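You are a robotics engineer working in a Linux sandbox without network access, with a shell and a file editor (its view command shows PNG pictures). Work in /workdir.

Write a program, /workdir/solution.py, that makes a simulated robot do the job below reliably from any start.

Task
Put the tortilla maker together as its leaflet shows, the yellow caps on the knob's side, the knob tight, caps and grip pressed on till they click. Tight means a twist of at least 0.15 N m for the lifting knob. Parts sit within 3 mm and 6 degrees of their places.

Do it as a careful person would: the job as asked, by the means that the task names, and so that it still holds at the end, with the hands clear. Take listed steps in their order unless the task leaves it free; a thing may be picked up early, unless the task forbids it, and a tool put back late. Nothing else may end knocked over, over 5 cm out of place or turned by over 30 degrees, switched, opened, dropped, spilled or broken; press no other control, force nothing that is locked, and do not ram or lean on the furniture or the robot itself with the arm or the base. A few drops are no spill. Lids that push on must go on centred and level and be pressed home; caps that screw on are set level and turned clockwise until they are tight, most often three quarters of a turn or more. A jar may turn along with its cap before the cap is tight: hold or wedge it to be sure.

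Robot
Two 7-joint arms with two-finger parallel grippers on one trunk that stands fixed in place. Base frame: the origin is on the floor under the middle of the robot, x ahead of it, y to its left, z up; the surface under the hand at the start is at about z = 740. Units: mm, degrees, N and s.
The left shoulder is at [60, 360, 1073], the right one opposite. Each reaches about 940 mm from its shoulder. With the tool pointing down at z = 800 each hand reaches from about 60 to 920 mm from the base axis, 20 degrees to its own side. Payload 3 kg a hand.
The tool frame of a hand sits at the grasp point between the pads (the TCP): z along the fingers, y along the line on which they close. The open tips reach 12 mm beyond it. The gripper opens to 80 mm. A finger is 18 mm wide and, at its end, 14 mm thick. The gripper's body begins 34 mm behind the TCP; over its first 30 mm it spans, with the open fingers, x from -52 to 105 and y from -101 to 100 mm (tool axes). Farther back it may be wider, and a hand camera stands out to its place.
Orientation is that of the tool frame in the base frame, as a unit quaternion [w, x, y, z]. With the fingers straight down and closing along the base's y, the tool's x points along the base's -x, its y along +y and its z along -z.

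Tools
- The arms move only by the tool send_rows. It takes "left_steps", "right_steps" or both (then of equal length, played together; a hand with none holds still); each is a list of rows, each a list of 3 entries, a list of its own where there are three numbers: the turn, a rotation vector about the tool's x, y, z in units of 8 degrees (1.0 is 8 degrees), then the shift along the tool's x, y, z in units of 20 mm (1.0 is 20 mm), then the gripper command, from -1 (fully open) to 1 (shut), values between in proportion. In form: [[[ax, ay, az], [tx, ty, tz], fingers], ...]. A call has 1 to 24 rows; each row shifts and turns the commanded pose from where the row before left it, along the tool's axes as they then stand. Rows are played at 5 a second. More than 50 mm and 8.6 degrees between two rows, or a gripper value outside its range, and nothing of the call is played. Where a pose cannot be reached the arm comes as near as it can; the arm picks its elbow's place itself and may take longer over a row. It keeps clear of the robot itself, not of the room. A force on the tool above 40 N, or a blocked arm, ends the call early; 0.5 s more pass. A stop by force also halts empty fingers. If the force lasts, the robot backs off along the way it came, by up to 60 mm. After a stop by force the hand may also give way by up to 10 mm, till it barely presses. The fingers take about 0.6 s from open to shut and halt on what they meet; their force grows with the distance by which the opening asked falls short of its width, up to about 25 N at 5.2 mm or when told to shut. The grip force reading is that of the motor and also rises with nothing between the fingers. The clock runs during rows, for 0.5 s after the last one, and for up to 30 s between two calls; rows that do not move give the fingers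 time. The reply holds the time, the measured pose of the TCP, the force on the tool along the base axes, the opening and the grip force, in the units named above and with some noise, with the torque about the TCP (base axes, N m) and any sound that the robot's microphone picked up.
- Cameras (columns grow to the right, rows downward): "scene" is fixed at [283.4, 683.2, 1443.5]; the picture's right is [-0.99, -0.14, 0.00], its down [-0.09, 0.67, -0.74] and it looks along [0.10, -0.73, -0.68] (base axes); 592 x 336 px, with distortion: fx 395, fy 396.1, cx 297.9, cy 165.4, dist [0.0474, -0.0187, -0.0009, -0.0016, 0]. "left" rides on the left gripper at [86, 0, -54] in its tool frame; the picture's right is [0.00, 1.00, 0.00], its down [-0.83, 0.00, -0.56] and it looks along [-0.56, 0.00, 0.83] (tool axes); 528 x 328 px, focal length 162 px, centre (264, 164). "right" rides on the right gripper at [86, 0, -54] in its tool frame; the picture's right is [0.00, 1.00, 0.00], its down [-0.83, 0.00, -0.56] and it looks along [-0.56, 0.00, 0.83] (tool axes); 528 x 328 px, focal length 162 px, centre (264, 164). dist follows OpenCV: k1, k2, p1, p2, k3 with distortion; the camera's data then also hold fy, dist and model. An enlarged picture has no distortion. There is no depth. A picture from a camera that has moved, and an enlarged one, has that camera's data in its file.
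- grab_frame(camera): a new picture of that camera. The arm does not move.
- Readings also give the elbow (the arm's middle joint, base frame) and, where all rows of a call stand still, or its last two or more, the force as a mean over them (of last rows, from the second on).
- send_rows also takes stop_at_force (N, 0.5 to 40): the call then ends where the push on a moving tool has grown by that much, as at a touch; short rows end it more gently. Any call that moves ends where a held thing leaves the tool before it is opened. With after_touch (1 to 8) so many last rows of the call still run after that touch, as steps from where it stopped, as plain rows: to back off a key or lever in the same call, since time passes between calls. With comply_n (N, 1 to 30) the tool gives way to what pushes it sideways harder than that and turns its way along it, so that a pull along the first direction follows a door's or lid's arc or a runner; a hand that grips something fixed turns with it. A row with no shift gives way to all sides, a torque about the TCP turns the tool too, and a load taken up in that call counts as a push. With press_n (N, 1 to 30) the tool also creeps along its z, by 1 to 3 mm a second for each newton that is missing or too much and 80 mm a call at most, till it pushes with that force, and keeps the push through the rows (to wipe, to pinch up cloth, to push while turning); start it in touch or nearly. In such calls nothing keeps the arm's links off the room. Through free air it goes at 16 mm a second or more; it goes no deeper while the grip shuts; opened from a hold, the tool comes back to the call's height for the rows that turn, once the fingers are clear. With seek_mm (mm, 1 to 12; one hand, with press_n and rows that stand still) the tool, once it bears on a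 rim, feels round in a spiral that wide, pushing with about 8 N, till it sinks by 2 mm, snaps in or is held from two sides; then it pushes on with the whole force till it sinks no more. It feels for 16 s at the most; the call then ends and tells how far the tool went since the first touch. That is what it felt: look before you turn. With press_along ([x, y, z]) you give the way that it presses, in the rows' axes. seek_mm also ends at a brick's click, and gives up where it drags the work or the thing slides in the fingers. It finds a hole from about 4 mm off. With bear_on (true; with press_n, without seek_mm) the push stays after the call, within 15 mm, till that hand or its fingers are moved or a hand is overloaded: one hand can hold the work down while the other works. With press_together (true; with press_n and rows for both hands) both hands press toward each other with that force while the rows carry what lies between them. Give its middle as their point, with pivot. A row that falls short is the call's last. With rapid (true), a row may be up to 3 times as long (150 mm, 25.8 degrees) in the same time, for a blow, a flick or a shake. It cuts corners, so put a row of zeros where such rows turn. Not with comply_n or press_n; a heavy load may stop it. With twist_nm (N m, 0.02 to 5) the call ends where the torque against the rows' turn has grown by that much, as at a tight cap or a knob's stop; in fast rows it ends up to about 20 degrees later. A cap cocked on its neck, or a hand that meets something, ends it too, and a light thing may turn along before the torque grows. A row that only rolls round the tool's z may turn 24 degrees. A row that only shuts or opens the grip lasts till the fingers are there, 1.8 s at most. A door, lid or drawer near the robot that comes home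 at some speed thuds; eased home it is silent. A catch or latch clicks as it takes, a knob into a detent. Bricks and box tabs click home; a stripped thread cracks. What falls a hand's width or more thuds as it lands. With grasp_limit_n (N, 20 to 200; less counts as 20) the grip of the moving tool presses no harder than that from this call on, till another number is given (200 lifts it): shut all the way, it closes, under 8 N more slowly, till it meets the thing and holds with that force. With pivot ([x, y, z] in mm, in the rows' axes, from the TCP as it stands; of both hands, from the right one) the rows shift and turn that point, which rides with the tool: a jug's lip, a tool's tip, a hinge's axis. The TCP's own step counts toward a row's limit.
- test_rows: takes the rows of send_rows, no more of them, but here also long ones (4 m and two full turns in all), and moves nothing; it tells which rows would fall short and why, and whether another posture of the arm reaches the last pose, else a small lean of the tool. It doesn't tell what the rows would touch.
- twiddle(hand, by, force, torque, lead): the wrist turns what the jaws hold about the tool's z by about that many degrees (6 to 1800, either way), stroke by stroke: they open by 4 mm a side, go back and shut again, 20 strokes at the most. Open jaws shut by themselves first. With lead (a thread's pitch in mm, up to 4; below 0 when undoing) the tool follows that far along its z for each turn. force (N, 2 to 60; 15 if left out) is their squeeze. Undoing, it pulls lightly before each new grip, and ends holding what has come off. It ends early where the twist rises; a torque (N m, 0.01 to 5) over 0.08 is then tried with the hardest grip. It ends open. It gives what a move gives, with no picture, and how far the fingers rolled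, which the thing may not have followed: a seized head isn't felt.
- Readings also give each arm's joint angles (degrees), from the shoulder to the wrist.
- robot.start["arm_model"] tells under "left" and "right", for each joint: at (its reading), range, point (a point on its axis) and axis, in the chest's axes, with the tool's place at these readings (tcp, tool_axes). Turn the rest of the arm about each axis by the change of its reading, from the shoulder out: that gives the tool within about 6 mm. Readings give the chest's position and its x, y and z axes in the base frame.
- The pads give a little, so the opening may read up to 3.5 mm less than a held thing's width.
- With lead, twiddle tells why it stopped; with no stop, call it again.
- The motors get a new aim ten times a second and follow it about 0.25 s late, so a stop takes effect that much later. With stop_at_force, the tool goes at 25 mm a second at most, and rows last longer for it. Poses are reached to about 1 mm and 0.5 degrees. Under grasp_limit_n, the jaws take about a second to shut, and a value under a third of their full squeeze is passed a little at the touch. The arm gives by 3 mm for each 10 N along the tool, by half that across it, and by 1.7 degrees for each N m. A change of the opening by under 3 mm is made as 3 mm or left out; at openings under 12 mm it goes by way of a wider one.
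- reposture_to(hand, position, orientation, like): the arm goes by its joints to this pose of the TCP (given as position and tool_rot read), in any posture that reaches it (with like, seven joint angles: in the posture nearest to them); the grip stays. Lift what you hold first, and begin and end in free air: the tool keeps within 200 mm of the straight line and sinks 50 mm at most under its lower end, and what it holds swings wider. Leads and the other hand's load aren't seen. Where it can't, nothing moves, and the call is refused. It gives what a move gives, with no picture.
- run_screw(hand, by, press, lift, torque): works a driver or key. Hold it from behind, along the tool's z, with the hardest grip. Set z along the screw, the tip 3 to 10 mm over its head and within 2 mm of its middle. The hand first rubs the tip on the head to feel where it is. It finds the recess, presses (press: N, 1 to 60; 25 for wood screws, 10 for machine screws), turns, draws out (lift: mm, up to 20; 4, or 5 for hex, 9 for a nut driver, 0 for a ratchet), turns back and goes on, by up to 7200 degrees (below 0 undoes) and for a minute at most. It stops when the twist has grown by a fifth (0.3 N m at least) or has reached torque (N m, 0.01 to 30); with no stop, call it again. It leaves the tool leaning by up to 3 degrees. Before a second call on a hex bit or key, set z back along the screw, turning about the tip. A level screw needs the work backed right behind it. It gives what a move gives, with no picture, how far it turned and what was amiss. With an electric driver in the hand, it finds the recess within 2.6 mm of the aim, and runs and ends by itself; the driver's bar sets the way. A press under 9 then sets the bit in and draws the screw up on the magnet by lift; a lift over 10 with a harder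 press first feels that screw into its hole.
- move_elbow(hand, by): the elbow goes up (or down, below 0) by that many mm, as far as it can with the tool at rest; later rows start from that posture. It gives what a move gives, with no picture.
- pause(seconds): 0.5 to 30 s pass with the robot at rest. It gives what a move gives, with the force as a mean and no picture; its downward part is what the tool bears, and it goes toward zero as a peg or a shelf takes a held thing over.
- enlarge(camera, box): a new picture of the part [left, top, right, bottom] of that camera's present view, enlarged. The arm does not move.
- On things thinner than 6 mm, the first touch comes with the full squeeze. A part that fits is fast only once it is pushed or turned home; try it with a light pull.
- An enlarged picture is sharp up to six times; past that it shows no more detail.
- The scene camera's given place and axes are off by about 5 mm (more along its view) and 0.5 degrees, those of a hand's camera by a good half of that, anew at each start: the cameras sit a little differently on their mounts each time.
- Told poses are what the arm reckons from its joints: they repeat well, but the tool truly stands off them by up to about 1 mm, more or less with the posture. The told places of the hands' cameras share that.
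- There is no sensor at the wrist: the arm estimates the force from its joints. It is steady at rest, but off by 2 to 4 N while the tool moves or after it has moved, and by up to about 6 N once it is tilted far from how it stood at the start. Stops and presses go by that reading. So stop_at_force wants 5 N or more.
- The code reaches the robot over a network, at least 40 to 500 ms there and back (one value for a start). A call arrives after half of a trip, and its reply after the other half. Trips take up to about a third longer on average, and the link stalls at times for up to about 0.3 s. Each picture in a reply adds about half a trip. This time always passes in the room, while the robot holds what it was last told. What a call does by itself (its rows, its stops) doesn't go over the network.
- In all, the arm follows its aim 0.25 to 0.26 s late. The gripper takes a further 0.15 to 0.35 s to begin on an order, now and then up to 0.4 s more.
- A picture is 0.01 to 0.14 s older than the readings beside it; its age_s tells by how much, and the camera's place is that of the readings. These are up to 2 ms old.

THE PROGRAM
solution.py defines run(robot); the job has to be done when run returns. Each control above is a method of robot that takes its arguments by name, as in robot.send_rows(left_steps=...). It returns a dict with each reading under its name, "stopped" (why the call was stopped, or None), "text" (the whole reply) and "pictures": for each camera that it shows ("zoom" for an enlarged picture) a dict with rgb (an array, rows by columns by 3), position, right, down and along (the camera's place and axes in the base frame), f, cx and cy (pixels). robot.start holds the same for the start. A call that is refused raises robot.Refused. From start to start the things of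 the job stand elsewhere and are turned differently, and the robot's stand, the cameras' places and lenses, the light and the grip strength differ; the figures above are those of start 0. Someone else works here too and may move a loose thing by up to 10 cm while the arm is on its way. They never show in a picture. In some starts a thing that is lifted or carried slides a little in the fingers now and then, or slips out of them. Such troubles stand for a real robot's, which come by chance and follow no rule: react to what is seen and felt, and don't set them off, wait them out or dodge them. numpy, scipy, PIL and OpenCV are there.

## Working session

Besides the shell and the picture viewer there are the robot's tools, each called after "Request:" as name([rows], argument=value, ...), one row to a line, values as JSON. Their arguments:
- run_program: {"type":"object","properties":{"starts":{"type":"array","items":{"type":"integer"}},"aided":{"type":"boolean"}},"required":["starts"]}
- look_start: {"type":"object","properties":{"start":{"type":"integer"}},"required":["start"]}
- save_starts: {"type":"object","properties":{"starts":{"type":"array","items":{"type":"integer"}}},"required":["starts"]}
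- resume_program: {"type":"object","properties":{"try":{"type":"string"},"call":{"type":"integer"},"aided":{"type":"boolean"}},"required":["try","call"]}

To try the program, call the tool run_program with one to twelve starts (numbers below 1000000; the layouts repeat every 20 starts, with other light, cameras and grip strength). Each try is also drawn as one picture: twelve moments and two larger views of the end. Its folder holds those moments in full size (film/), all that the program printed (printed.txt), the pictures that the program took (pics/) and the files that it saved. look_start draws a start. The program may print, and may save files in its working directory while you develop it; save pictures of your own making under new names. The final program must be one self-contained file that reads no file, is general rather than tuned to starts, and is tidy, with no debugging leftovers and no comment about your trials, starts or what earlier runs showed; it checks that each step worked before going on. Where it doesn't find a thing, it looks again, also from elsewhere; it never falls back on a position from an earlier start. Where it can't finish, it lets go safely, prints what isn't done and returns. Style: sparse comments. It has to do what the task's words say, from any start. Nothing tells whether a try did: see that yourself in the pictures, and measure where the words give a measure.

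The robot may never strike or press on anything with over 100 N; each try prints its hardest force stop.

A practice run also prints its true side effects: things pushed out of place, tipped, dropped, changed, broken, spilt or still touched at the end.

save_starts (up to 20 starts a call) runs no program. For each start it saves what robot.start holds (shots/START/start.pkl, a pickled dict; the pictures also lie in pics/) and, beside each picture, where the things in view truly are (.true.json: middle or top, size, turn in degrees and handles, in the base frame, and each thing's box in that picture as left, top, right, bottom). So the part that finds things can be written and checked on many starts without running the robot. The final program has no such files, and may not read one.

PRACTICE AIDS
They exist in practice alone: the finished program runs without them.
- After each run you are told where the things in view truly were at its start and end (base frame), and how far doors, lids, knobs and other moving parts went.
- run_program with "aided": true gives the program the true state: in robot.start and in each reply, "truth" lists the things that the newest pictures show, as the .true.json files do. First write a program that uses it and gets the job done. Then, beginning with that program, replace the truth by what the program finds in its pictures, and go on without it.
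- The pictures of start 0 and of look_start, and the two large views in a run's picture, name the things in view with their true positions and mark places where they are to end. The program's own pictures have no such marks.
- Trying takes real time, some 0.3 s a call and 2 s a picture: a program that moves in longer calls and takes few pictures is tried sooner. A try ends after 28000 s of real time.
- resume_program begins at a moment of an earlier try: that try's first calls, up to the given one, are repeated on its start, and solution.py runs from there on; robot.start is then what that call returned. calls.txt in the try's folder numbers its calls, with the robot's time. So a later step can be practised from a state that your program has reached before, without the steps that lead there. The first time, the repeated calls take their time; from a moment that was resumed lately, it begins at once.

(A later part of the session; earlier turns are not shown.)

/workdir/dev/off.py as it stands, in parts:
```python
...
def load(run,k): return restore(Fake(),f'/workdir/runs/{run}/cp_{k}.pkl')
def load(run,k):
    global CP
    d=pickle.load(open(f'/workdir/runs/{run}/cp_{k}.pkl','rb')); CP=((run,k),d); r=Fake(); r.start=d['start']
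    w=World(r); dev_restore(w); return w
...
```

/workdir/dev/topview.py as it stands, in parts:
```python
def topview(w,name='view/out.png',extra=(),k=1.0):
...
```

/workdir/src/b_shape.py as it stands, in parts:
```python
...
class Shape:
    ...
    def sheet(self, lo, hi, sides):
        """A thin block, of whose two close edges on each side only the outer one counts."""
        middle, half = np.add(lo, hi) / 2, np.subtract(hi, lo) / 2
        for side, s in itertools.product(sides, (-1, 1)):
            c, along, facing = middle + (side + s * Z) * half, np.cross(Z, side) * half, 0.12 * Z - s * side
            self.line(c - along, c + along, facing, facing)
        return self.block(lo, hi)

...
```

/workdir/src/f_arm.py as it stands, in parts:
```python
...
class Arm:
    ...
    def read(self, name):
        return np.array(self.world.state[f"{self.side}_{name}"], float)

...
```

```bash
cd /workdir && cat src/g_look.py src/e_kin.py
```

```text
# ---------------------------------------------------------------- looking

TILES = [(x, y, x + 0.5, y + 0.5) for x in (0, 0.5) for y in (0, 0.4)]
FLAT = (3, 3, 0, 0, 0, 3)  # the freedom of a thing that slides on a level surface
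STUBBY = ("short post", "tall post", "cap", "knob")
WANTED = [["leaflet"], ["base"], ["liner"], ["plate"], ["lever"], ["holder"], ["rest"],
          ["tall post", "short post"] * 2, ["grip"], ["knob"], ["cap"] * 2, ["pin"] * 2]


def scan(arm, sway):
    """Pictures of this arm's half of the table."""
    views = []
    for far, y in ((False, 370), (False, 110), (True, 110), (True, 370)):
        x = np.clip(table_area(views)[0, 0] + 330, 540, 700) if far else 400
        arm.travel(pinch((x - sway, (y - sway) * SIDE[arm.side], TABLE + 320), 0, 12))
        arm.rest()
        views += [arm.look(box=box) for box in TILES]
        if arm.tint is None and len(views) > len(TILES):
            arm.tint = table_tint(views)
            for view in views:
                view.tint = arm.tint
    arm.park()
    return views


def identify(world, views, groups, levels=(0,)):
    """Adds the things that are missing from the world, where the views show them."""
    for group in groups:
        while missing := [k for k in dict.fromkeys(group) if len(world.all(k)) < group.count(k)]:
            thing, score = max((search(views, k, world.around(), world.area, levels) for k in missing), key=lambda r: r[1])
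            log("found", missing, thing and thing.kind, thing and thing.middle, score)  # DEV
            if score < 0.42:
                break
            world.things.append(thing)
            if (level := grounded(thing)) is not None:
                thing.pose = level
            if thing.kind == "leaflet":
                world.area[1, 0] = min(world.area[1, 0], thing.pose[0, 3] + 90)
            if thing.kind == "rest":
                world.things += [Thing(kind, thing.pose @ T) for kind, T in ON_REST if not world.all(kind)]


def above(arm, point, height):
    """Poses that put the camera straight above a point."""
    return [pinch(point + height * Z, yaw, 20) @ shift(-arm.mount[:3, 3]) for yaw in range(0, 360, 30)]


def sight_in(arm, views):
    """Corrects the camera's aim, and these views of it, by looking at the base from all round."""
    base, around = arm.world.base, []
    poses = [T for T in above(arm, base.middle - 40 * X, 290)[::2] if arm.effort(T, arm.opening) < 9]
    for T in sorted(poses, key=lambda T: arm.chain.solve(T)[0][6]):
        arm.travel(T)
        arm.rest()
        around.append(arm.look(base.points))
    arm.park()
    arm.fit_mount(around + sharpest(views, base, 4), base)
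    for view in views:
        view.pose = view.hand.pose @ arm.mount


def survey(world, sway=0):
    for arm in world.arms.values():
        arm.park()
    scans = {arm: scan(arm, sway) for arm in world.arms.values()}
    views = sum(scans.values(), [])
    world.things = [t for t in world.things if t.kind != "clutter"]
    if world.all("base"):
        forget_moved(world, views)
    else:
        world.area = table_area(views) + [(8, 8), (0, 0)]
        world.things = [Thing("wall", shift(0, world.area[0, 1], 0), Shape().block((-400, -300, 0), (1500, -33, 2000), 2000))]
        identify(world, views, WANTED[:2])
        for arm, own_views in scans.items() if world.all("base") else ():
            sight_in(arm, own_views)
    dump_views(world, views)  # DEV
    if not world.all("base"):
        raise Failed("the base is nowhere to be seen")
    follow_base(world, views)
    identify(world, views, WANTED)
    identify(world, views, WANTED, (6, 22, 44))
    world.things += clutter(views, world.around(), world.area)
    missing = [kind for group in WANTED[1:] for kind in group if len(world.all(kind)) < group.count(kind)]
    if missing:
        raise Failed(f"the {missing[0]} is nowhere to be seen")


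def is_there(views, thing, known):
    """False where the views show other colours in the thing's place."""
    points = thing.points[::3]
    points = points + 0.3 * (points.mean(0) - points) if thing.kind != "pin" else apply(thing.pose, np.outer(span(5, 1) + 9, X))
    screens, seen = screens_for(thing, known), []
    for view in views:
        uv = view.project(points)
        shown = view.inside(uv) & ~hidden(points, view.pose[:3, 3], view.screens, 4) & ~hidden(points, view.pose[:3, 3], screens)
        if shown.any():
            seen += view.mask(COLOUR[thing.kind])[tuple(uv[shown].round().astype(int).T[::-1])].tolist()
    return len(seen) < len(points) / 2 or np.mean(seen) > 0.6


def forget_moved(world, views, centre=None):
    parts = [t for t in world.around() if t.kind in GRASPS and not t.seated]
    gone = [t for t in parts if (centre is None or np.linalg.norm(t.middle - centre) < 260) and not is_there(views, t, world.around())]
    world.things = [t for t in world.things if t not in gone]
    log("gone", [t.kind for t in gone]) if gone else None  # DEV
    return gone


def joined(things):
    """One shape for things that move together, in the frame of the first."""
    whole = Shape()
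    for thing in things:
        whole.join(thing.shape, inv(things[0].pose) @ thing.pose)
    return Thing(things[0].kind, things[0].pose, whole)


def follow_base(world, views):
    """Finds the base again, with all that is fitted to it, wherever it has been shifted."""
    whole = joined(world.assembly)
    views, sigma = sharpest(views, whole, 8), (8, 8, 0, 0, 0, 8)
    T, score = fit(views, whole.shape, whole.pose, sigma, (6, 3, 1.5))
    if score < 0.6:
        moves = moves_about(shift(whole.middle), span(112, 8), span(112, 8), 0, 0, 0, span(44, 4))
        for move in moves[np.argsort(-sweep(views, whole.shape, whole.pose, moves, 4))[:8]]:
            T, score = max((T, score), fit(views, whole.shape, move @ whole.pose, sigma, (8, 5, 3, 1.5)), key=lambda r: r[1])
    log("follow_base", score, distance(T, whole.pose), angle(T, whole.pose))  # DEV
    if score < 0.35:
        raise Failed("the base is nowhere to be seen")
    world.carry(T @ inv(whole.pose))


def peer(arm, point, also):
    """Brings the camera straight above a point, if it can without the fingers hiding another one."""
    hiding = lambda T: max(0, -T[:2, 0] @ unit((also - point)[:2]) - 0.5)
    arm.travel(min(above(arm, point, 130), key=lambda T: arm.effort(T, arm.opening) + angle(T, arm.aim) / 90 + 6 * hiding(T)))
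    arm.rest()


def near(point, reach):
    return point + reach * np.vstack([np.eye(3), -np.eye(3)])


def refit(world, views, thing, sigma, axes=None, start=None, known=None):
    """The thing's pose in close views, and how well they bear it out."""
    screens, reaches = screens_for(thing, known or world.things), (3, 1.5, 0.8, 0.5)
    start = thing.pose if start is None else start
    T, score = fit(views, thing.shape, start, sigma, reaches, screens, axes)
    if score < 0.7:
        wider = fit(views, thing.shape, start, 2 * np.array(sigma), (9, 6, 4) + reaches, screens, axes)
        T, score = max((T, score), wider, key=lambda r: r[1])
    show(world, views, thing, T, score, screens)  # DEV
    return T, score


def see_held(arm, views=None):
    """Measures how the part sits in the fingers. Its tilt is only taken up where it has clearly changed."""
    world, thing, freedom = arm.world, arm.held, (3, 1, 3, 1, 5, 1)
    views = views or [arm.look(apply(arm.pose @ arm.hold, thing.shape.skin))]
    tool = views[-1].hand.pose
    thing.pose = tool @ arm.hold
    T, score = refit(world, views, thing, freedom, tool)
    if score < 0.7:
        wide = views + [arm.look(np.vstack([near(point, 25) for point in thing.points[::9]]))]
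        moves = moves_about(tool, span(14, 2), 0, span(14, 2), 0, span(60, 3), 0)
        best = moves[np.argsort(-sweep(wide, thing.shape, thing.pose, moves, 1))[:3]]
        T, score = max([(T, score)] + [refit(world, wide, thing, freedom, tool, move @ thing.pose) for move in best], key=lambda r: r[1])
    if score < 0.45:
        raise Failed(f"the {thing.kind} does not sit in the fingers as it should")
    if thing.kind in STUBBY and angle(T, thing.pose) < 3:
        T = refit(world, views, thing, (3, 1, 3, 0, 0, 0), tool, shift(T[:3, 3] - thing.pose[:3, 3]) @ thing.pose)[0]
    thing.pose, arm.hold = T, inv(tool) @ T


# ---------------------------------------------------------------- kinematics

def spin(v, axis, a):
    c, s = np.cos(a)[..., None], np.sin(a)[..., None]
    return v * c + np.cross(axis, v) * s + axis * (v @ axis)[..., None] * (1 - c)


def spin_angle(axis, u, v):
    return np.arctan2(np.cross(u, v) @ axis, np.sum(u * v, -1) - (u @ axis) * (v @ axis))


def two_spins(first, second, u, v, branch):
    """Angles about two crossing axes, taken in this order, that bring u to v."""
    k = first @ second
    a, b = (u @ first - k * (v @ second)) / (1 - k * k), (v @ second - k * (u @ first)) / (1 - k * k)
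    rest = (np.sum(u * u, -1) - a * a - b * b - 2 * a * b * k) / (1 - k * k)
    c = branch * np.sqrt(np.where(rest < 0, np.nan, rest))
    mid = a[..., None] * first + b[..., None] * second + c[..., None] * np.cross(first, second)
    return spin_angle(first, u, mid), spin_angle(second, mid, v)


class Chain:
    """Forward and inverse kinematics of one arm."""

    def __init__(self, model, chest):
        self.zero = np.array(model["at"])
        self.low, self.high = np.array(model["range"]).T
        self.points = apply(chest, model["point"])
        self.axes = unit(np.array(model["axis"]) @ chest[:3, :3].T)
        self.tool = chest @ frame(model["tcp"], model["tool_axes"])
        self.shoulder = self.points[0]

    def forward(self, q):
        """The tool's pose, the elbow and the wrist."""
        T, joints = np.eye(4), []
        for point, axis, a in zip(self.points, self.axes, q - self.zero):
            joints.append(apply(T, point))
            step = turn(axis, a)
            step[:3, 3] = point - step[:3, :3] @ point
            T = T @ step
        return T @ self.tool, joints[3], joints[4]

    def postures(self, T, rolls):
        """Joint angles that reach T with the last joint at each of the rolls, and how awkward each is."""
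        P, A = self.points, self.axes
        S, W = self.shoulder, P[4]
        if np.linalg.norm(T[:3, 3] - 207 * T[:3, 2] - S) > 810:
            return np.zeros((0, 7)), np.zeros(0)
        G = T @ inv(self.tool)
        t7, b1, b2 = (g.ravel() for g in np.meshgrid(np.radians(rolls - self.zero[6]), (1, -1), (1, -1)))
        seen = spin(apply(inv(G), S) - P[6], A[6], t7) + P[6] - W
        u, v = W - P[3], S - P[3]
        cosine = (u @ u + v @ v - np.sum(seen ** 2, 1)) / (2 * np.linalg.norm(u) * np.linalg.norm(v))
        folded = spin_angle(A[3], u, v)
        t4 = folded - np.sign(folded) * np.arccos(np.where(np.abs(cosine) > 1, np.nan, cosine))
        t6, t5 = two_spins(A[5], A[4], seen, spin(v, A[3], -t4) - u, b1)
        keep = np.isfinite(t5)
        t4, t5, t6, t7, b2 = (a[keep] for a in (t4, t5, t6, t7, b2))
        upper = np.array([A[2], A[3], -v])[:, None]
        for axis, t in zip(A[3:], (t4, t5, t6, t7)):
            upper = spin(upper, axis, -t)
        upper = upper @ G[:3, :3].T
        t2, t1 = two_spins(A[1], A[0], A[2], upper[0], b2)
        t3 = spin_angle(A[2], A[3], spin(spin(upper[1], A[0], -t1), A[1], -t2))
        q = np.degrees(np.stack([t1, t2, t3, t4, t5, t6, t7], 1)) + self.zero
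        q[:, :6] = (q[:, :6] + 180) % 360 - 180
        spare = np.minimum(q - self.low, self.high - q) * (1, 1, 1, 2, 1, 1, 0.7)
        spare[:, 3] = np.minimum(spare[:, 3], q[:, 3] - 28)
        swivel, rise = upper[1:, :, 2]
        cost = np.sum(np.clip(1 - spare / 25, 0, None) ** 2, 1) * 4 + (q[:, 2] / 40) ** 2 + (q[:, 4] / 90) ** 2 + 8 * swivel ** 2
        good = (spare.min(1) > 6) & (rise > 40) & (np.abs(q[:, 2]) < 105) & (np.abs(swivel) < 0.75)
        return q[good], cost[good]

    def solve(self, T, near=None, passes=2):
        """The easiest posture for T, or the one closest to near, and how awkward it is."""
        rolls, best = np.arange(self.low[6], self.high[6], 2.0), (None, np.inf)
        for _ in range(passes):
            q, cost = self.postures(T, rolls)
            if not len(q):
                break
            k = np.argmin(cost if near is None else cost + np.sum(((q - near) / 30) ** 2, 1))
            best, rolls = (q[k], cost[k]), q[k, 6] + np.linspace(-2, 2, 81)
        return best
```

```bash
cd /workdir && cat dev/plan.py dev/planall.sh dev/off.py dev/fw.py dev/x_a.py dev/ed.py build.sh; cat dev/devtools.py
```

```text
exec(open('/workdir/dev/fw.py').read())
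class Done(Exception): pass
def log(*a):
    if a[0]=='route': OUT.append(f'<{a[2]},{a[3]},{a[4]}{"h" if a[5] else ""}>')
def travel(self,T):
    up,stops,down=self.route(T); put(self,T,self.chain.solve(T,stops[-1])[0])
    q=stops[-1]
    if abs(q[2])>45: OUT.append(f'q3={q[2]:.0f}')
Arm.travel=travel
def take(thing,grasp):
    arm=grasp.arm; arm.other.park(); arm.world.state[arm.side+'_finger_gap']=grasp.width+8
    OUT.append(f'{arm.side[0]}{grasp.cost:.0f}')
    arm.travel(raised(backed(thing.pose @ grasp.tool, 25), 25))
    put(arm,raised(thing.pose@grasp.tool,30)); arm.held,arm.hold=thing,inv(grasp.tool)
def set_down(arm,grasp):
    arm.travel(raised(grasp.goal, 25) @ inv(arm.hold)); arm.held.pose=grasp.goal; arm.held=None; put(arm,raised(grasp.goal@grasp.tool,50)); OUT.append(f'VIA({grasp.goal[0,3]:.0f},{grasp.goal[1,3]:.0f})')
_fetch=fetch
def fetch(w,task):
    g,seat=_fetch(w,task); t=g.arm.held; t.pose=w.base.pose@seat; t.seated=True; g.arm.held=None; put(g.arm,raised(t.pose@g.tool,50)); raise Done()
def true_up(*a): pass
def close_on(t,g,loose=True): take(t,g); g.arm.held=None
def advance(arm,way,*a): arm.world.carry(shift(way)); put(arm,raised(shift(way)@arm.aim,20)); raise Done()
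for s in map(int,sys.argv[1:]):
    w=world_of(s); o=f'{s} x={w.base.pose[0,3]:.0f}:'; t0=time.time()
    for a in w.arms.values(): put(a,a.home)
    for name,step,*args in STEPS[1:]:
        if 'straight' in name: continue
        OUT=[]
        try: step(w,*args)
        except Done: pass
        except Failed as e:
            OUT.append('FAIL '+str(e)[:14]); os.chdir('/workdir/runs/plan'); SPY.start=w.robot.start; checkpoint(w,f'{s}{name.split()[-1][:3]}'); os.chdir('/workdir')
            for a in w.arms.values(): a.held=None; put(a,a.home)
        if OUT: o+=f" {name.split()[-1][:3]}:"+''.join(OUT)
    print(o,f'{time.time()-t0:.0f}s',flush=True)
cd /workdir; export OMP_NUM_THREADS=1 OPENBLAS_NUM_THREADS=1; echo "$@" | xargs -n1 -P2 python3 dev/plan.py 2>&1 | sort -n
import glob
for f in sorted(glob.glob('/workdir/src/*.py'))+['/workdir/dev/devtools.py']: exec(compile(open(f).read(),f,'exec'))
class Fake:
    start={}; Refused=Exception; n=0; clock=0; t0=time.time()
SPY=Fake()
def log(*a): print(*a)
def show(*a): pass
def load(run,k): return restore(Fake(),f'/workdir/runs/{run}/cp_{k}.pkl')
def load(run,k):
    global CP
    d=pickle.load(open(f'/workdir/runs/{run}/cp_{k}.pkl','rb')); CP=((run,k),d); r=Fake(); r.start=d['start']
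    w=World(r); dev_restore(w); return w
_load=load
def load(run,k):
    w=_load(run,k) if not isinstance(k,str) else None
    if w is None:
        global CP
        d=pickle.load(open(f'/workdir/runs/{run}/cp_{k}.pkl','rb')); CP=((run,0),d); r=Fake(); r.start=d['start']; w=World(r); dev_restore(w)
    d=CP[1]; w.state.update(d.get('state',{}))
    for h,(i,hold,e) in d.get('held',{}).items(): a=w.arms[h]; a.held,a.hold,a.entry=w.things[i],hold,e
    return w
def why(arm,q0,q1):
    w=arm.world; worst={}
    for q in np.linspace(q0,q1,30):
        T=arm.chain.forward(q)[0]
        for t in w.around():
            for n,c in (('hand',t.clearance(apply(T,hand_shape(round(arm.gap)).skin))),('links',t.clearance(*arm.links(q))),('held',t.clearance(apply(T@arm.hold,arm.held.shape.skin)) if arm.held else 99)):
                if c<14: worst[n,t.kind]=round(min(c,worst.get((n,t.kind),99)))
        c=arm.apart(q,arm.other.read('joint angles'))
        if c<14: worst['arm']=round(min(c,worst.get('arm',99)))
    return worst
exec(open('/workdir/dev/topview.py').read())
def load_views(path):
    d=pickle.load(open(path,'rb')); out=[]
    for p in d['views']:
        v=View(dict(rgb=cv2.imdecode(p['png'],1),f=p['f'],cx=p['c'][0],cy=p['c'][1]),p['pose'],Thing('hand',p['tool'],hand_shape(p['gap']))); v.tint=p['tint']; out.append(v)
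    return out,unpack_things(d['things']),d['area']
def sheet(ims,cols=3,name='out'):
    ims=list(ims)
    while len(ims)%cols: ims.append(np.zeros_like(ims[0]))
    cv2.imwrite(f'/workdir/view/{name}.png',np.vstack([np.hstack(ims[i:i+cols]) for i in range(0,len(ims),cols)]))
exec(open('/workdir/dev/off.py').read())
import sys; sys.path.insert(0,'/workdir/dev'); import layouts
KIND={'tortilla maker base':'base','press liner':'liner','short press post':'short post','tall press post':'tall post','pressing plate':'plate','press lever':'lever','lifting knob':'knob','pin rest':'rest','post holder':'holder','hinge pin':'pin','pin cap':'cap','lever grip':'grip'}
def world_of(s):
    fs=[f for f in sorted(glob.glob(f'/workdir/runs/*_start*/cp_1.pkl')) if int(f.split('_start')[1].split('/')[0])%20==s and int(f.split('/')[3][:3])>=32]
    if fs: w=load(fs[-1].split('/')[3],1)
    else:
        r=Fake(); r.start=pickle.load(open(f'/workdir/shots/{s}/start.pkl','rb')); w=World(r)
        for t in layouts.load(s):
            k=KIND.get(t['name'])
            if not k: continue
            mid={'grip':(30,0,0),'knob':(0,0,14)}.get(k,SHAPES[k].middle); R=np.eye(4)
            if 'post' in k and t['tilt']>45: R=turn(X,90) if t['centre'][2]>752 and t['tilt']==90 else turn(Y,t['tilt'])
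            w.things.append(Thing(k,shift(t['centre'])@turn(Z,t['yaw']-(90 if k in('pin','cap','grip') else 0))@R@shift(-np.array(mid))))
        front={0:708,1:855,2:891,3:667,4:742,5:887,6:764,7:867,8:1001,9:914,10:745,17:647,19:672}.get(s,w.base.pose[0,3]+200)
        w.things.append(Thing('leaflet',shift(front,-40,745)@turn(Y,30)))
        H=w.all('holder'); hx,hy=(H[0].pose[:2,3] if H else (280,147))
        w.area=np.array([(round((hx-130)/50)*50+28,round((hy-147)/50)*50-516),(front+90,520)])
        w.things.append(Thing("wall", shift(0, w.area[0, 1], 0), Shape().block((-400, -300, 0), (1500, -33, 2000), 2000)))
    return w
def put(arm,T,q=None):
    q=arm.chain.solve(T)[0] if q is None else q
    arm.aim=T; st=arm.world.state; st[arm.side+'_joint angles']=q; st[arm.side+'_position']=T[:3,3]; st[arm.side+'_tool_rot']=np.roll(Rotation.from_matrix(T[:3,:3]).as_quat(),1)
STOP=True
WANT=eval(open('/workdir/dev/want.txt').read())
_run=run
def run(robot):
    try: _run(robot)
    except Halt: pass
    except Exception as e:
        log(traceback.format_exc()); print('CRASH',repr(e)[:100])
import glob,re
def sub(old,new,count=1):
    hits=[p for p in glob.glob('/workdir/src/*.py')+['/workdir/dev/devtools.py'] if old in open(p).read()]
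    assert len(hits)==1,(hits,old)
    s=open(hits[0]).read(); assert count==0 or s.count(old)==count,(s.count(old),old)
    open(hits[0],'w').write(s.replace(old,new))
def redef(name,new):
    """replace def name (top-level or method, by indentation of new)"""
    ind=re.match(r' *',new.lstrip('\n')).group() if new.strip() else ('    ' if name.startswith('.') else '')
    name=name.lstrip('.')
    pat=re.compile(r'^'+ind+r'def '+name+r'\(.*\n(?:(?:'+ind+r' .*)?\n)*',re.M)
    hits=[p for p in glob.glob('/workdir/src/*.py') if pat.search(open(p).read())]
    assert len(hits)==1,(hits,name)
    s=open(hits[0]).read(); assert len(pat.findall(s))==1,name
    open(hits[0],'w').write(pat.sub(lambda m:(new.strip('\n')+m.group()[len(m.group().rstrip('\n')):]) if new.strip() else '',s))
#!/bin/bash
cd /workdir
if [ "$1" = final ]; then cat src/*.py | grep -v '# DEV$' | sed -e :a -e '/^\n*$/{$d;N;ba' -e '}' > solution.py
else cat src/*.py dev/devtools.py "$@" > solution.py; fi
python3 -m py_compile solution.py && rm -rf __pycache__ && wc -l solution.py
import pickle, os, time, traceback, re
np.set_printoptions(precision=2,suppress=True,linewidth=250)
class Spy:
    def __init__(self, robot):
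        global SPY; SPY=self
        self._r=robot; self.start=robot.start; self.Refused=robot.Refused; self.truths=[robot.start.get('truth')]; self.n=0; self.last=robot.start; self.t0=time.time(); self.clock=0
    def __getattr__(self,name):
        f=getattr(self._r,name)
        def g(**k):
            self.n+=1
            try: r=f(**k)
            except self.Refused as e:
                log('REFUSED',name,str(e)[:200]); raise
            self.last=r; self.clock=r.get('clock',self.clock)
            if r.get('pictures'): self.truths.append(r.get('truth'))
            elif brief(r): log('  >',name,brief(r))
            with open('raw.txt','a') as o: o.write(f"#{self.n} {name} { {a:b for a,b in k.items() if 'steps' not in a} }\n{r['text']}\n")
            return r
        return g
def brief(r):
    return ' | '.join(l for l in r['text'].split('\n') if l and not re.match(r'(left_|right_|chest|clock|.* joints allow|stops so far)',l))[:300].replace('the commanded pose','')[:130]
def log(*a):
    with open('log.txt','a') as o: o.write(f'[{SPY.n} {SPY.clock:.0f}s r{time.time()-SPY.t0:.0f}] '+' '.join(f'{x:.2f}' if isinstance(x,float) else str(x) for x in a)+'\n')
def draw(v,items,screens=(),k=1):
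    im=cv2.resize(v.rgb[:,:,::-1],None,fx=k,fy=k).copy()
    for shape,T in items:
        t=v.trace(shape,T,0.9,screens)
        if not t: continue
        uv=(v.project(apply(T,t['points']))+0.5)*k-0.5
        ok=(np.abs(t['offset'])<np.maximum(0.6/t['size'],1))&(t['sure']>0.3)
        for p,o in zip(uv,ok): cv2.circle(im,tuple(int(round(a*16)) for a in p),16,(0,255,0) if o else (255,0,255),-1,cv2.LINE_AA,4)
    return im[::-1,::-1].copy()
def pack(views):
    return [dict(png=cv2.imencode('.png',v.rgb)[1],f=v.f,c=v.centre+.5,pose=v.pose,tool=v.hand.pose,gap=round(2*abs(v.hand.shape.pieces[0][:,1]).min()),tint=v.tint) for v in views]
def pack_things(things):
    return [(t.kind,t.pose,t.seated,None if t.shape is SHAPES.get(t.kind) else t.shape.__dict__) for t in things]
def unpack_things(items):
    out=[]
    for k,p,s,d in items:
        sh=None
        if d: sh=Shape(); sh.__dict__.update(d)
        t=Thing(k,frame(p[:3,3],p[:3,:3].T),sh); t.seated=s; out.append(t)
    return out
def dump_views(world,views):
    pickle.dump(dict(views=pack(views),things=pack_things(world.things),area=world.area),open(f'views_{SPY.n}.pkl','wb'))
NSHOW=[0]
def show(world,views,thing,T,score,screens):
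    NSHOW[0]+=1
    ims=[draw(v,[(thing.shape,T)],screens) for v in views[-3:]]
    im=np.hstack(ims); cv2.putText(im,f'{SPY.n} {thing.kind} {score:.2f}',(3,320),0,.5,(255,255,0),1)
    name=f'fit_{SPY.n:04d}_{NSHOW[0]:03d}_{thing.kind[:5]}'
    cv2.imwrite(name+'.jpg',im)
    if score<0.65: log('   weak fit',name,score)
def checkpoint(world,name):
    log('CHECKPOINT',name)
    pickle.dump(dict(things=pack_things(world.things),area=world.area,n=SPY.n,heights=world.heights,arms={h:dict(mount=a.mount,told_mount=a.told_mount,tint=a.tint,opening=a.opening,aim=a.aim) for h,a in world.arms.items()},
        state={k:v for k,v in world.state.items() if k not in ('pictures','truth')},held={h:(world.things.index(a.held),a.hold,a.entry) for h,a in world.arms.items() if a.held in world.things},
        start={k:v for k,v in SPY.start.items()}),open(f'cp_{name}.pkl','wb'))
def find_cp(robot):
    """the newest checkpoint whose stored readings match this start"""
    import glob
    if robot.start.get('clock',0)<1: return None
    key=np.r_[robot.start['left_position'],robot.start['right_position']]
    best=None
    for run,k in WANT:
        f=f'/workdir/runs/{run}/cp_{k}.pkl'
        d=pickle.load(open(f,'rb'))
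        e=np.abs(np.r_[d['arms']['left']['aim'][:3,3],d['arms']['right']['aim'][:3,3]]-key).max()
        if best is None or e<best[0]: best=(e,run,k)
    return best[1:]
class Halt(Exception): pass
SKIP=False
def failed(world,e,attempt):
    log('FAILED',repr(e)[:150],'\n  '+traceback.format_exc().replace('\n','\n  ')); print(SPY.n,str(e)[:60])
    checkpoint(world,f'f{SPY.n}')
    if STOP and not any(k in str(e) for k in ('moved','slipped','differently')): raise Halt()
def dev_robot(robot):
    global CP
    robot=Spy(robot); r=find_cp(robot); CP=None
    if r:
        d=pickle.load(open(f'/workdir/runs/{r[0]}/cp_{r[1]}.pkl','rb')); CP=(r,d)
        robot.start={**d['start'],**{k:v for k,v in robot.start.items() if k not in ('pictures','arm_model')}}; robot.n=d['n']
    return robot
def dev_restore(w):
    if not CP: return list(STEPS)
    r,d=CP; w.things=unpack_things(d['things']); w.area=d['area']; w.heights=d.get('heights',[739.2])
    for h,a in w.arms.items(): a.__dict__.update(d['arms'][h]); a.aim=frame(a.aim[:3,3],a.aim[:3,:3].T)
    return list(STEPS[r[1]:])
```

```bash
cd /workdir && ls runs/plan; cat dev/topview.py; cat src/c_parts.py
```

```text
cp_0cap.pkl
cp_16pos.pkl
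cp_17lin.pkl
cp_19lin.pkl
cp_2pos.pkl
cp_8gri.pkl
cp_8kno.pkl
cp_8lev.pkl
cp_8pos.pkl
cp_9cap.pkl
cp_9pin.pkl
def topview(w,name='view/out.png',extra=(),k=1.0):
    im=np.full((int(1000*k),int(1300*k),3),255,np.uint8)
    px=lambda p:np.c_[(600-p[:,1])*k,(1150-p[:,0])*k].round().astype(np.int32)
    (x0,y0),(x1,y1)=w.area
    cv2.polylines(im,[px(np.array([(x0,y0),(x1,y0),(x1,y1),(x0,y1)]))],True,(0,0,0))
    for t in list(w.things)+list(extra):
        if t.kind=='wall': continue
        col=(0,0,255) if t in extra else (0,160,0) if t.seated else (160,160,160) if t.kind=='clutter' else (200,0,0)
        for p in t.pieces: cv2.polylines(im,[cv2.convexHull(px(p))],True,col)
        if t.kind!='clutter': cv2.putText(im,t.kind,tuple(int(a) for a in px(t.middle[None])[0]),0,.4,(0,0,0))
    cv2.imwrite(name,im)
# ---------------------------------------------------------------- the parts
# The base's frame: x toward the notch and the knob, y toward the short posts, z up from the table.

def cross_hole(shape, half, y, z):
    for s in (-1, 1):
        shape.circle((s * half, y, z), s * X, 4.5, hole=True, weight=1.5)
    return shape


def base_shape():
    shape = Shape(3).cage((-85, -125, 0), (85, 125, 24), skip=(Z, -Z)).block((-85, -125, 0), (85, 125, 20))
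    for s in (-1, 1):
        shape.block((-85, s * 71, 0), (85, s * 125, 24)).block((71, s * 16, 0), (85, s * 71, 24))
        shape.line((-85, s * 125, 24), (85, s * 125, 24), Z, s * Y).line((85, s * 16, 24), (85, s * 125, 24), Z, X)
        for t in (-1, 1):
            shape.recess(s * 26 - 7.2, t * 103 - 11.2, s * 26 + 7.2, t * 103 + 11.2, 24, weight=2)
    shape.block((-85, -71, 0), (-71, 71, 24)).line((-85, -125, 24), (-85, 125, 24), Z, -X)
    pocket = [(85, 16), (71, 16), (71, 71), (-71, 71), (-71, -71), (71, -71), (71, -16), (85, -16)]
    for a, b in zip(pocket, pocket[1:]):
        shape.line((*a, 24), (*b, 24), Z, Z, dark=1, weight=0.4)
    return shape.line((85, -16, 20), (85, 16, 20), Z, X, weight=0.4)


def liner_shape():
    return (Shape(3).sheet((-70, -70, 0), (70, 70, 4), (X, Y, -X, -Y)).sheet((70, -15, 0), (98, 15, 4), (Y, -Y))
            .box((91, -14.7, 4), (98, 14.7, 22), 0.6, skip=(-Z,)))


def post_shape(height):
    shape = Shape(2).box((-10, -15, 16), (10, 15, height), 0.8).box((-7, -11, 0), (7, 11, 16), 0.3, skip=(Z,))
    return cross_hole(shape, 10, 0, height - 17)


def plate_shape():
    shape = Shape(3).box((-80, -87, 0), (80, 86, 20), 0.8, skip=(-Z,)).box((-14.8, -81, 20), (14.8, 118, 45), 0.8)
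    return cross_hole(shape, 14.8, 103, 33).rod((55, -51, 20), Z, 11, 2.5, (False, True))


def lever_shape():
    shape = Shape(3).box((-15, -118, 0), (15, 125, 22), 0.8).rod((0, 125, 11), Y, 24, 7, (False, True))
    return cross_hole(shape, 15, -103, 11)


def holder_shape():
    shape = Shape(4).box((-95, -22, 0), (95, 22, 21), skip=(-Z,))
    for x in (-72, -24, 24, 72):
        shape.recess(x - 8, -12, x + 8, 12, 21)
    return shape


def rest_shape():
    shape = Shape(4).box((-100, -60, 0), (100, 60, 6), skip=(-Z,))
    rails = [(-15, 15, 39, 14, 14)] + [r for y in (-43, -3) for r in ((48, 56, y, 9.5, 10.5), (-62, -20, y, 4.5, 15))]
    for (x0, x1, y, inner, top), s in itertools.product(rails, (-1, 1)):
        shape.block((x0, y + s * inner, 6), (x1, y + s * (inner + 3), top))
    for kind, T in ON_REST:
        shape.join(SHAPES[kind], T, solid=False)
    return shape


def leaflet_shape():
    """The leaning board, with y along its foot and z up its face."""
    return Shape(6).cage((0, -210, 0), (0.1, 210, 297), skip=(X,)).block((0, -210, 0), (14, 210, 297), 20)


@functools.cache
def hand_shape(opening):
    shape = Shape()
    finger = ((9, 0, 14.4, -5, 11.3), (10, 7, 22, -18, -5), (10.5, 12, 27, -34, -18))
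    for s, (half, inner, outer, z0, z1) in itertools.product((-1, 1), finger):
        shape.block((-half, s * (opening / 2 + inner), z0), (half, s * (opening / 2 + outer), z1), 4)
    for lo, hi in (((-20, -101, -60), (20, 101, -34)), ((-30, -103, -140), (30, 103, -60)),
                   ((-52, -19, -87), (-20, 19, -47)), ((68, -16, -87), (107, 16, -47)), ((30, -8, -100), (68, 8, -66))):
        shape.block(lo, hi)
    return shape


def pad_shape(opening):
    """The borders of the dark finger pads, as the hand's own camera sees them."""
    shape, g = Shape(0.8), opening / 2
    for s in (-1, 1):
        for a, b in (((8.79, 9.36, -4), (8.79, 9.36, 9)), ((8.8, 8.1, 10.55), (8.8, 1.8, 10.55)),
                     ((-8.8, 1.5, -4.56), (-8.8, 7.8, -4.56)), ((-7, 7.975, -5), (7, 7.975, -5))):
            shape.line((a[0], s * (g + a[1]), a[2]), (b[0], s * (g + b[1]), b[2]), X, X, dark=-s)
    return shape


SHAPES = {
    "base": base_shape(), "liner": liner_shape(), "short post": post_shape(66), "tall post": post_shape(90),
    "plate": plate_shape(), "lever": lever_shape(), "holder": holder_shape(), "leaflet": leaflet_shape(),
    "pin": Shape(1.5).rod((1, 0, 0), X, 17, 9).rod((18, 0, 0), X, 72.3, 4, (False, True)).rod((90.3, 0, 0), X, 11, 2.8, (False, True)),
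    "cap": Shape(1.2).rod((0, 0, 0), X, 17.4, 8.95).circle((0, 0, 0), -X, 3.85, hole=True, weight=0.5),
    "grip": Shape(2).rod((0, 0, 0), X, 54, 13).circle((0, 0, 0), -X, 8.1, hole=True).circle((60, 0, 0), X, 8.7),
    "knob": Shape(1.5).rod((0, 0, 0), Z, 10, 9.9, (True, False)).rod((0, 0, 14), Z, 10, 14).circle((0, 0, 28), Z, 9, weight=0.3),
}
ON_REST = [("grip", shift(-30, 39, 19))] + [(kind, shift(x, y, 15)) for kind, x in (("pin", -90), ("cap", 43)) for y in (-43, -3)]
SHAPES["rest"] = rest_shape()
ROUND = {"pin": X, "cap": X, "grip": X, "knob": Z}


def twins(kind):
    """The turns after which a part looks as before."""
    if kind == "lever":
        return [np.eye(4), shift(0, 0, 22) @ turn(Y, 180)]
    return [np.eye(4), turn(Z, 180)] if kind in ("short post", "tall post", "holder") else [np.eye(4)]


class Thing:
    def __init__(self, kind, pose, shape=None):
        self.kind = kind
        self.pose = pose
        self.shape = shape or SHAPES[kind]
        self.seated = False

    @property
    def middle(self):
        return apply(self.pose, self.shape.middle)

    @property
    def points(self):
        return apply(self.pose, self.shape.skin)

    @property
    def pieces(self):
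        return [apply(self.pose, points) for points in self.shape.pieces]

    @property
    def solids(self):
        return self.shape.placed(self.pose)

    def clearance(self, points, radii=0.0, cap=40.0):
        local = apply(inv(self.pose), points)
        radii = np.broadcast_to(radii, len(local))
        outside = np.maximum(self.shape.lo - local, local - self.shape.hi).max(1)
        near = outside - radii < cap
        return float((clearances(local[near], self.shape.solids) - radii[near]).min(initial=cap)) if near.any() else cap
```

```bash
cd /workdir && cat > /tmp/t.py <<'E'
exec(open('dev/fw.py').read())
ims=[]
for n in ['0cap','17lin','19lin','2pos','16pos','9pin']:
    w=load('plan',n); topview(w,'/tmp/a.png',k=0.6); im=cv2.imread('/tmp/a.png'); cv2.putText(im,n,(5,20),0,.7,(0,0,255)); ims.append(im)
sheet(ims,2)
E
python3 /tmp/t.py
```

```text
(no output)
```

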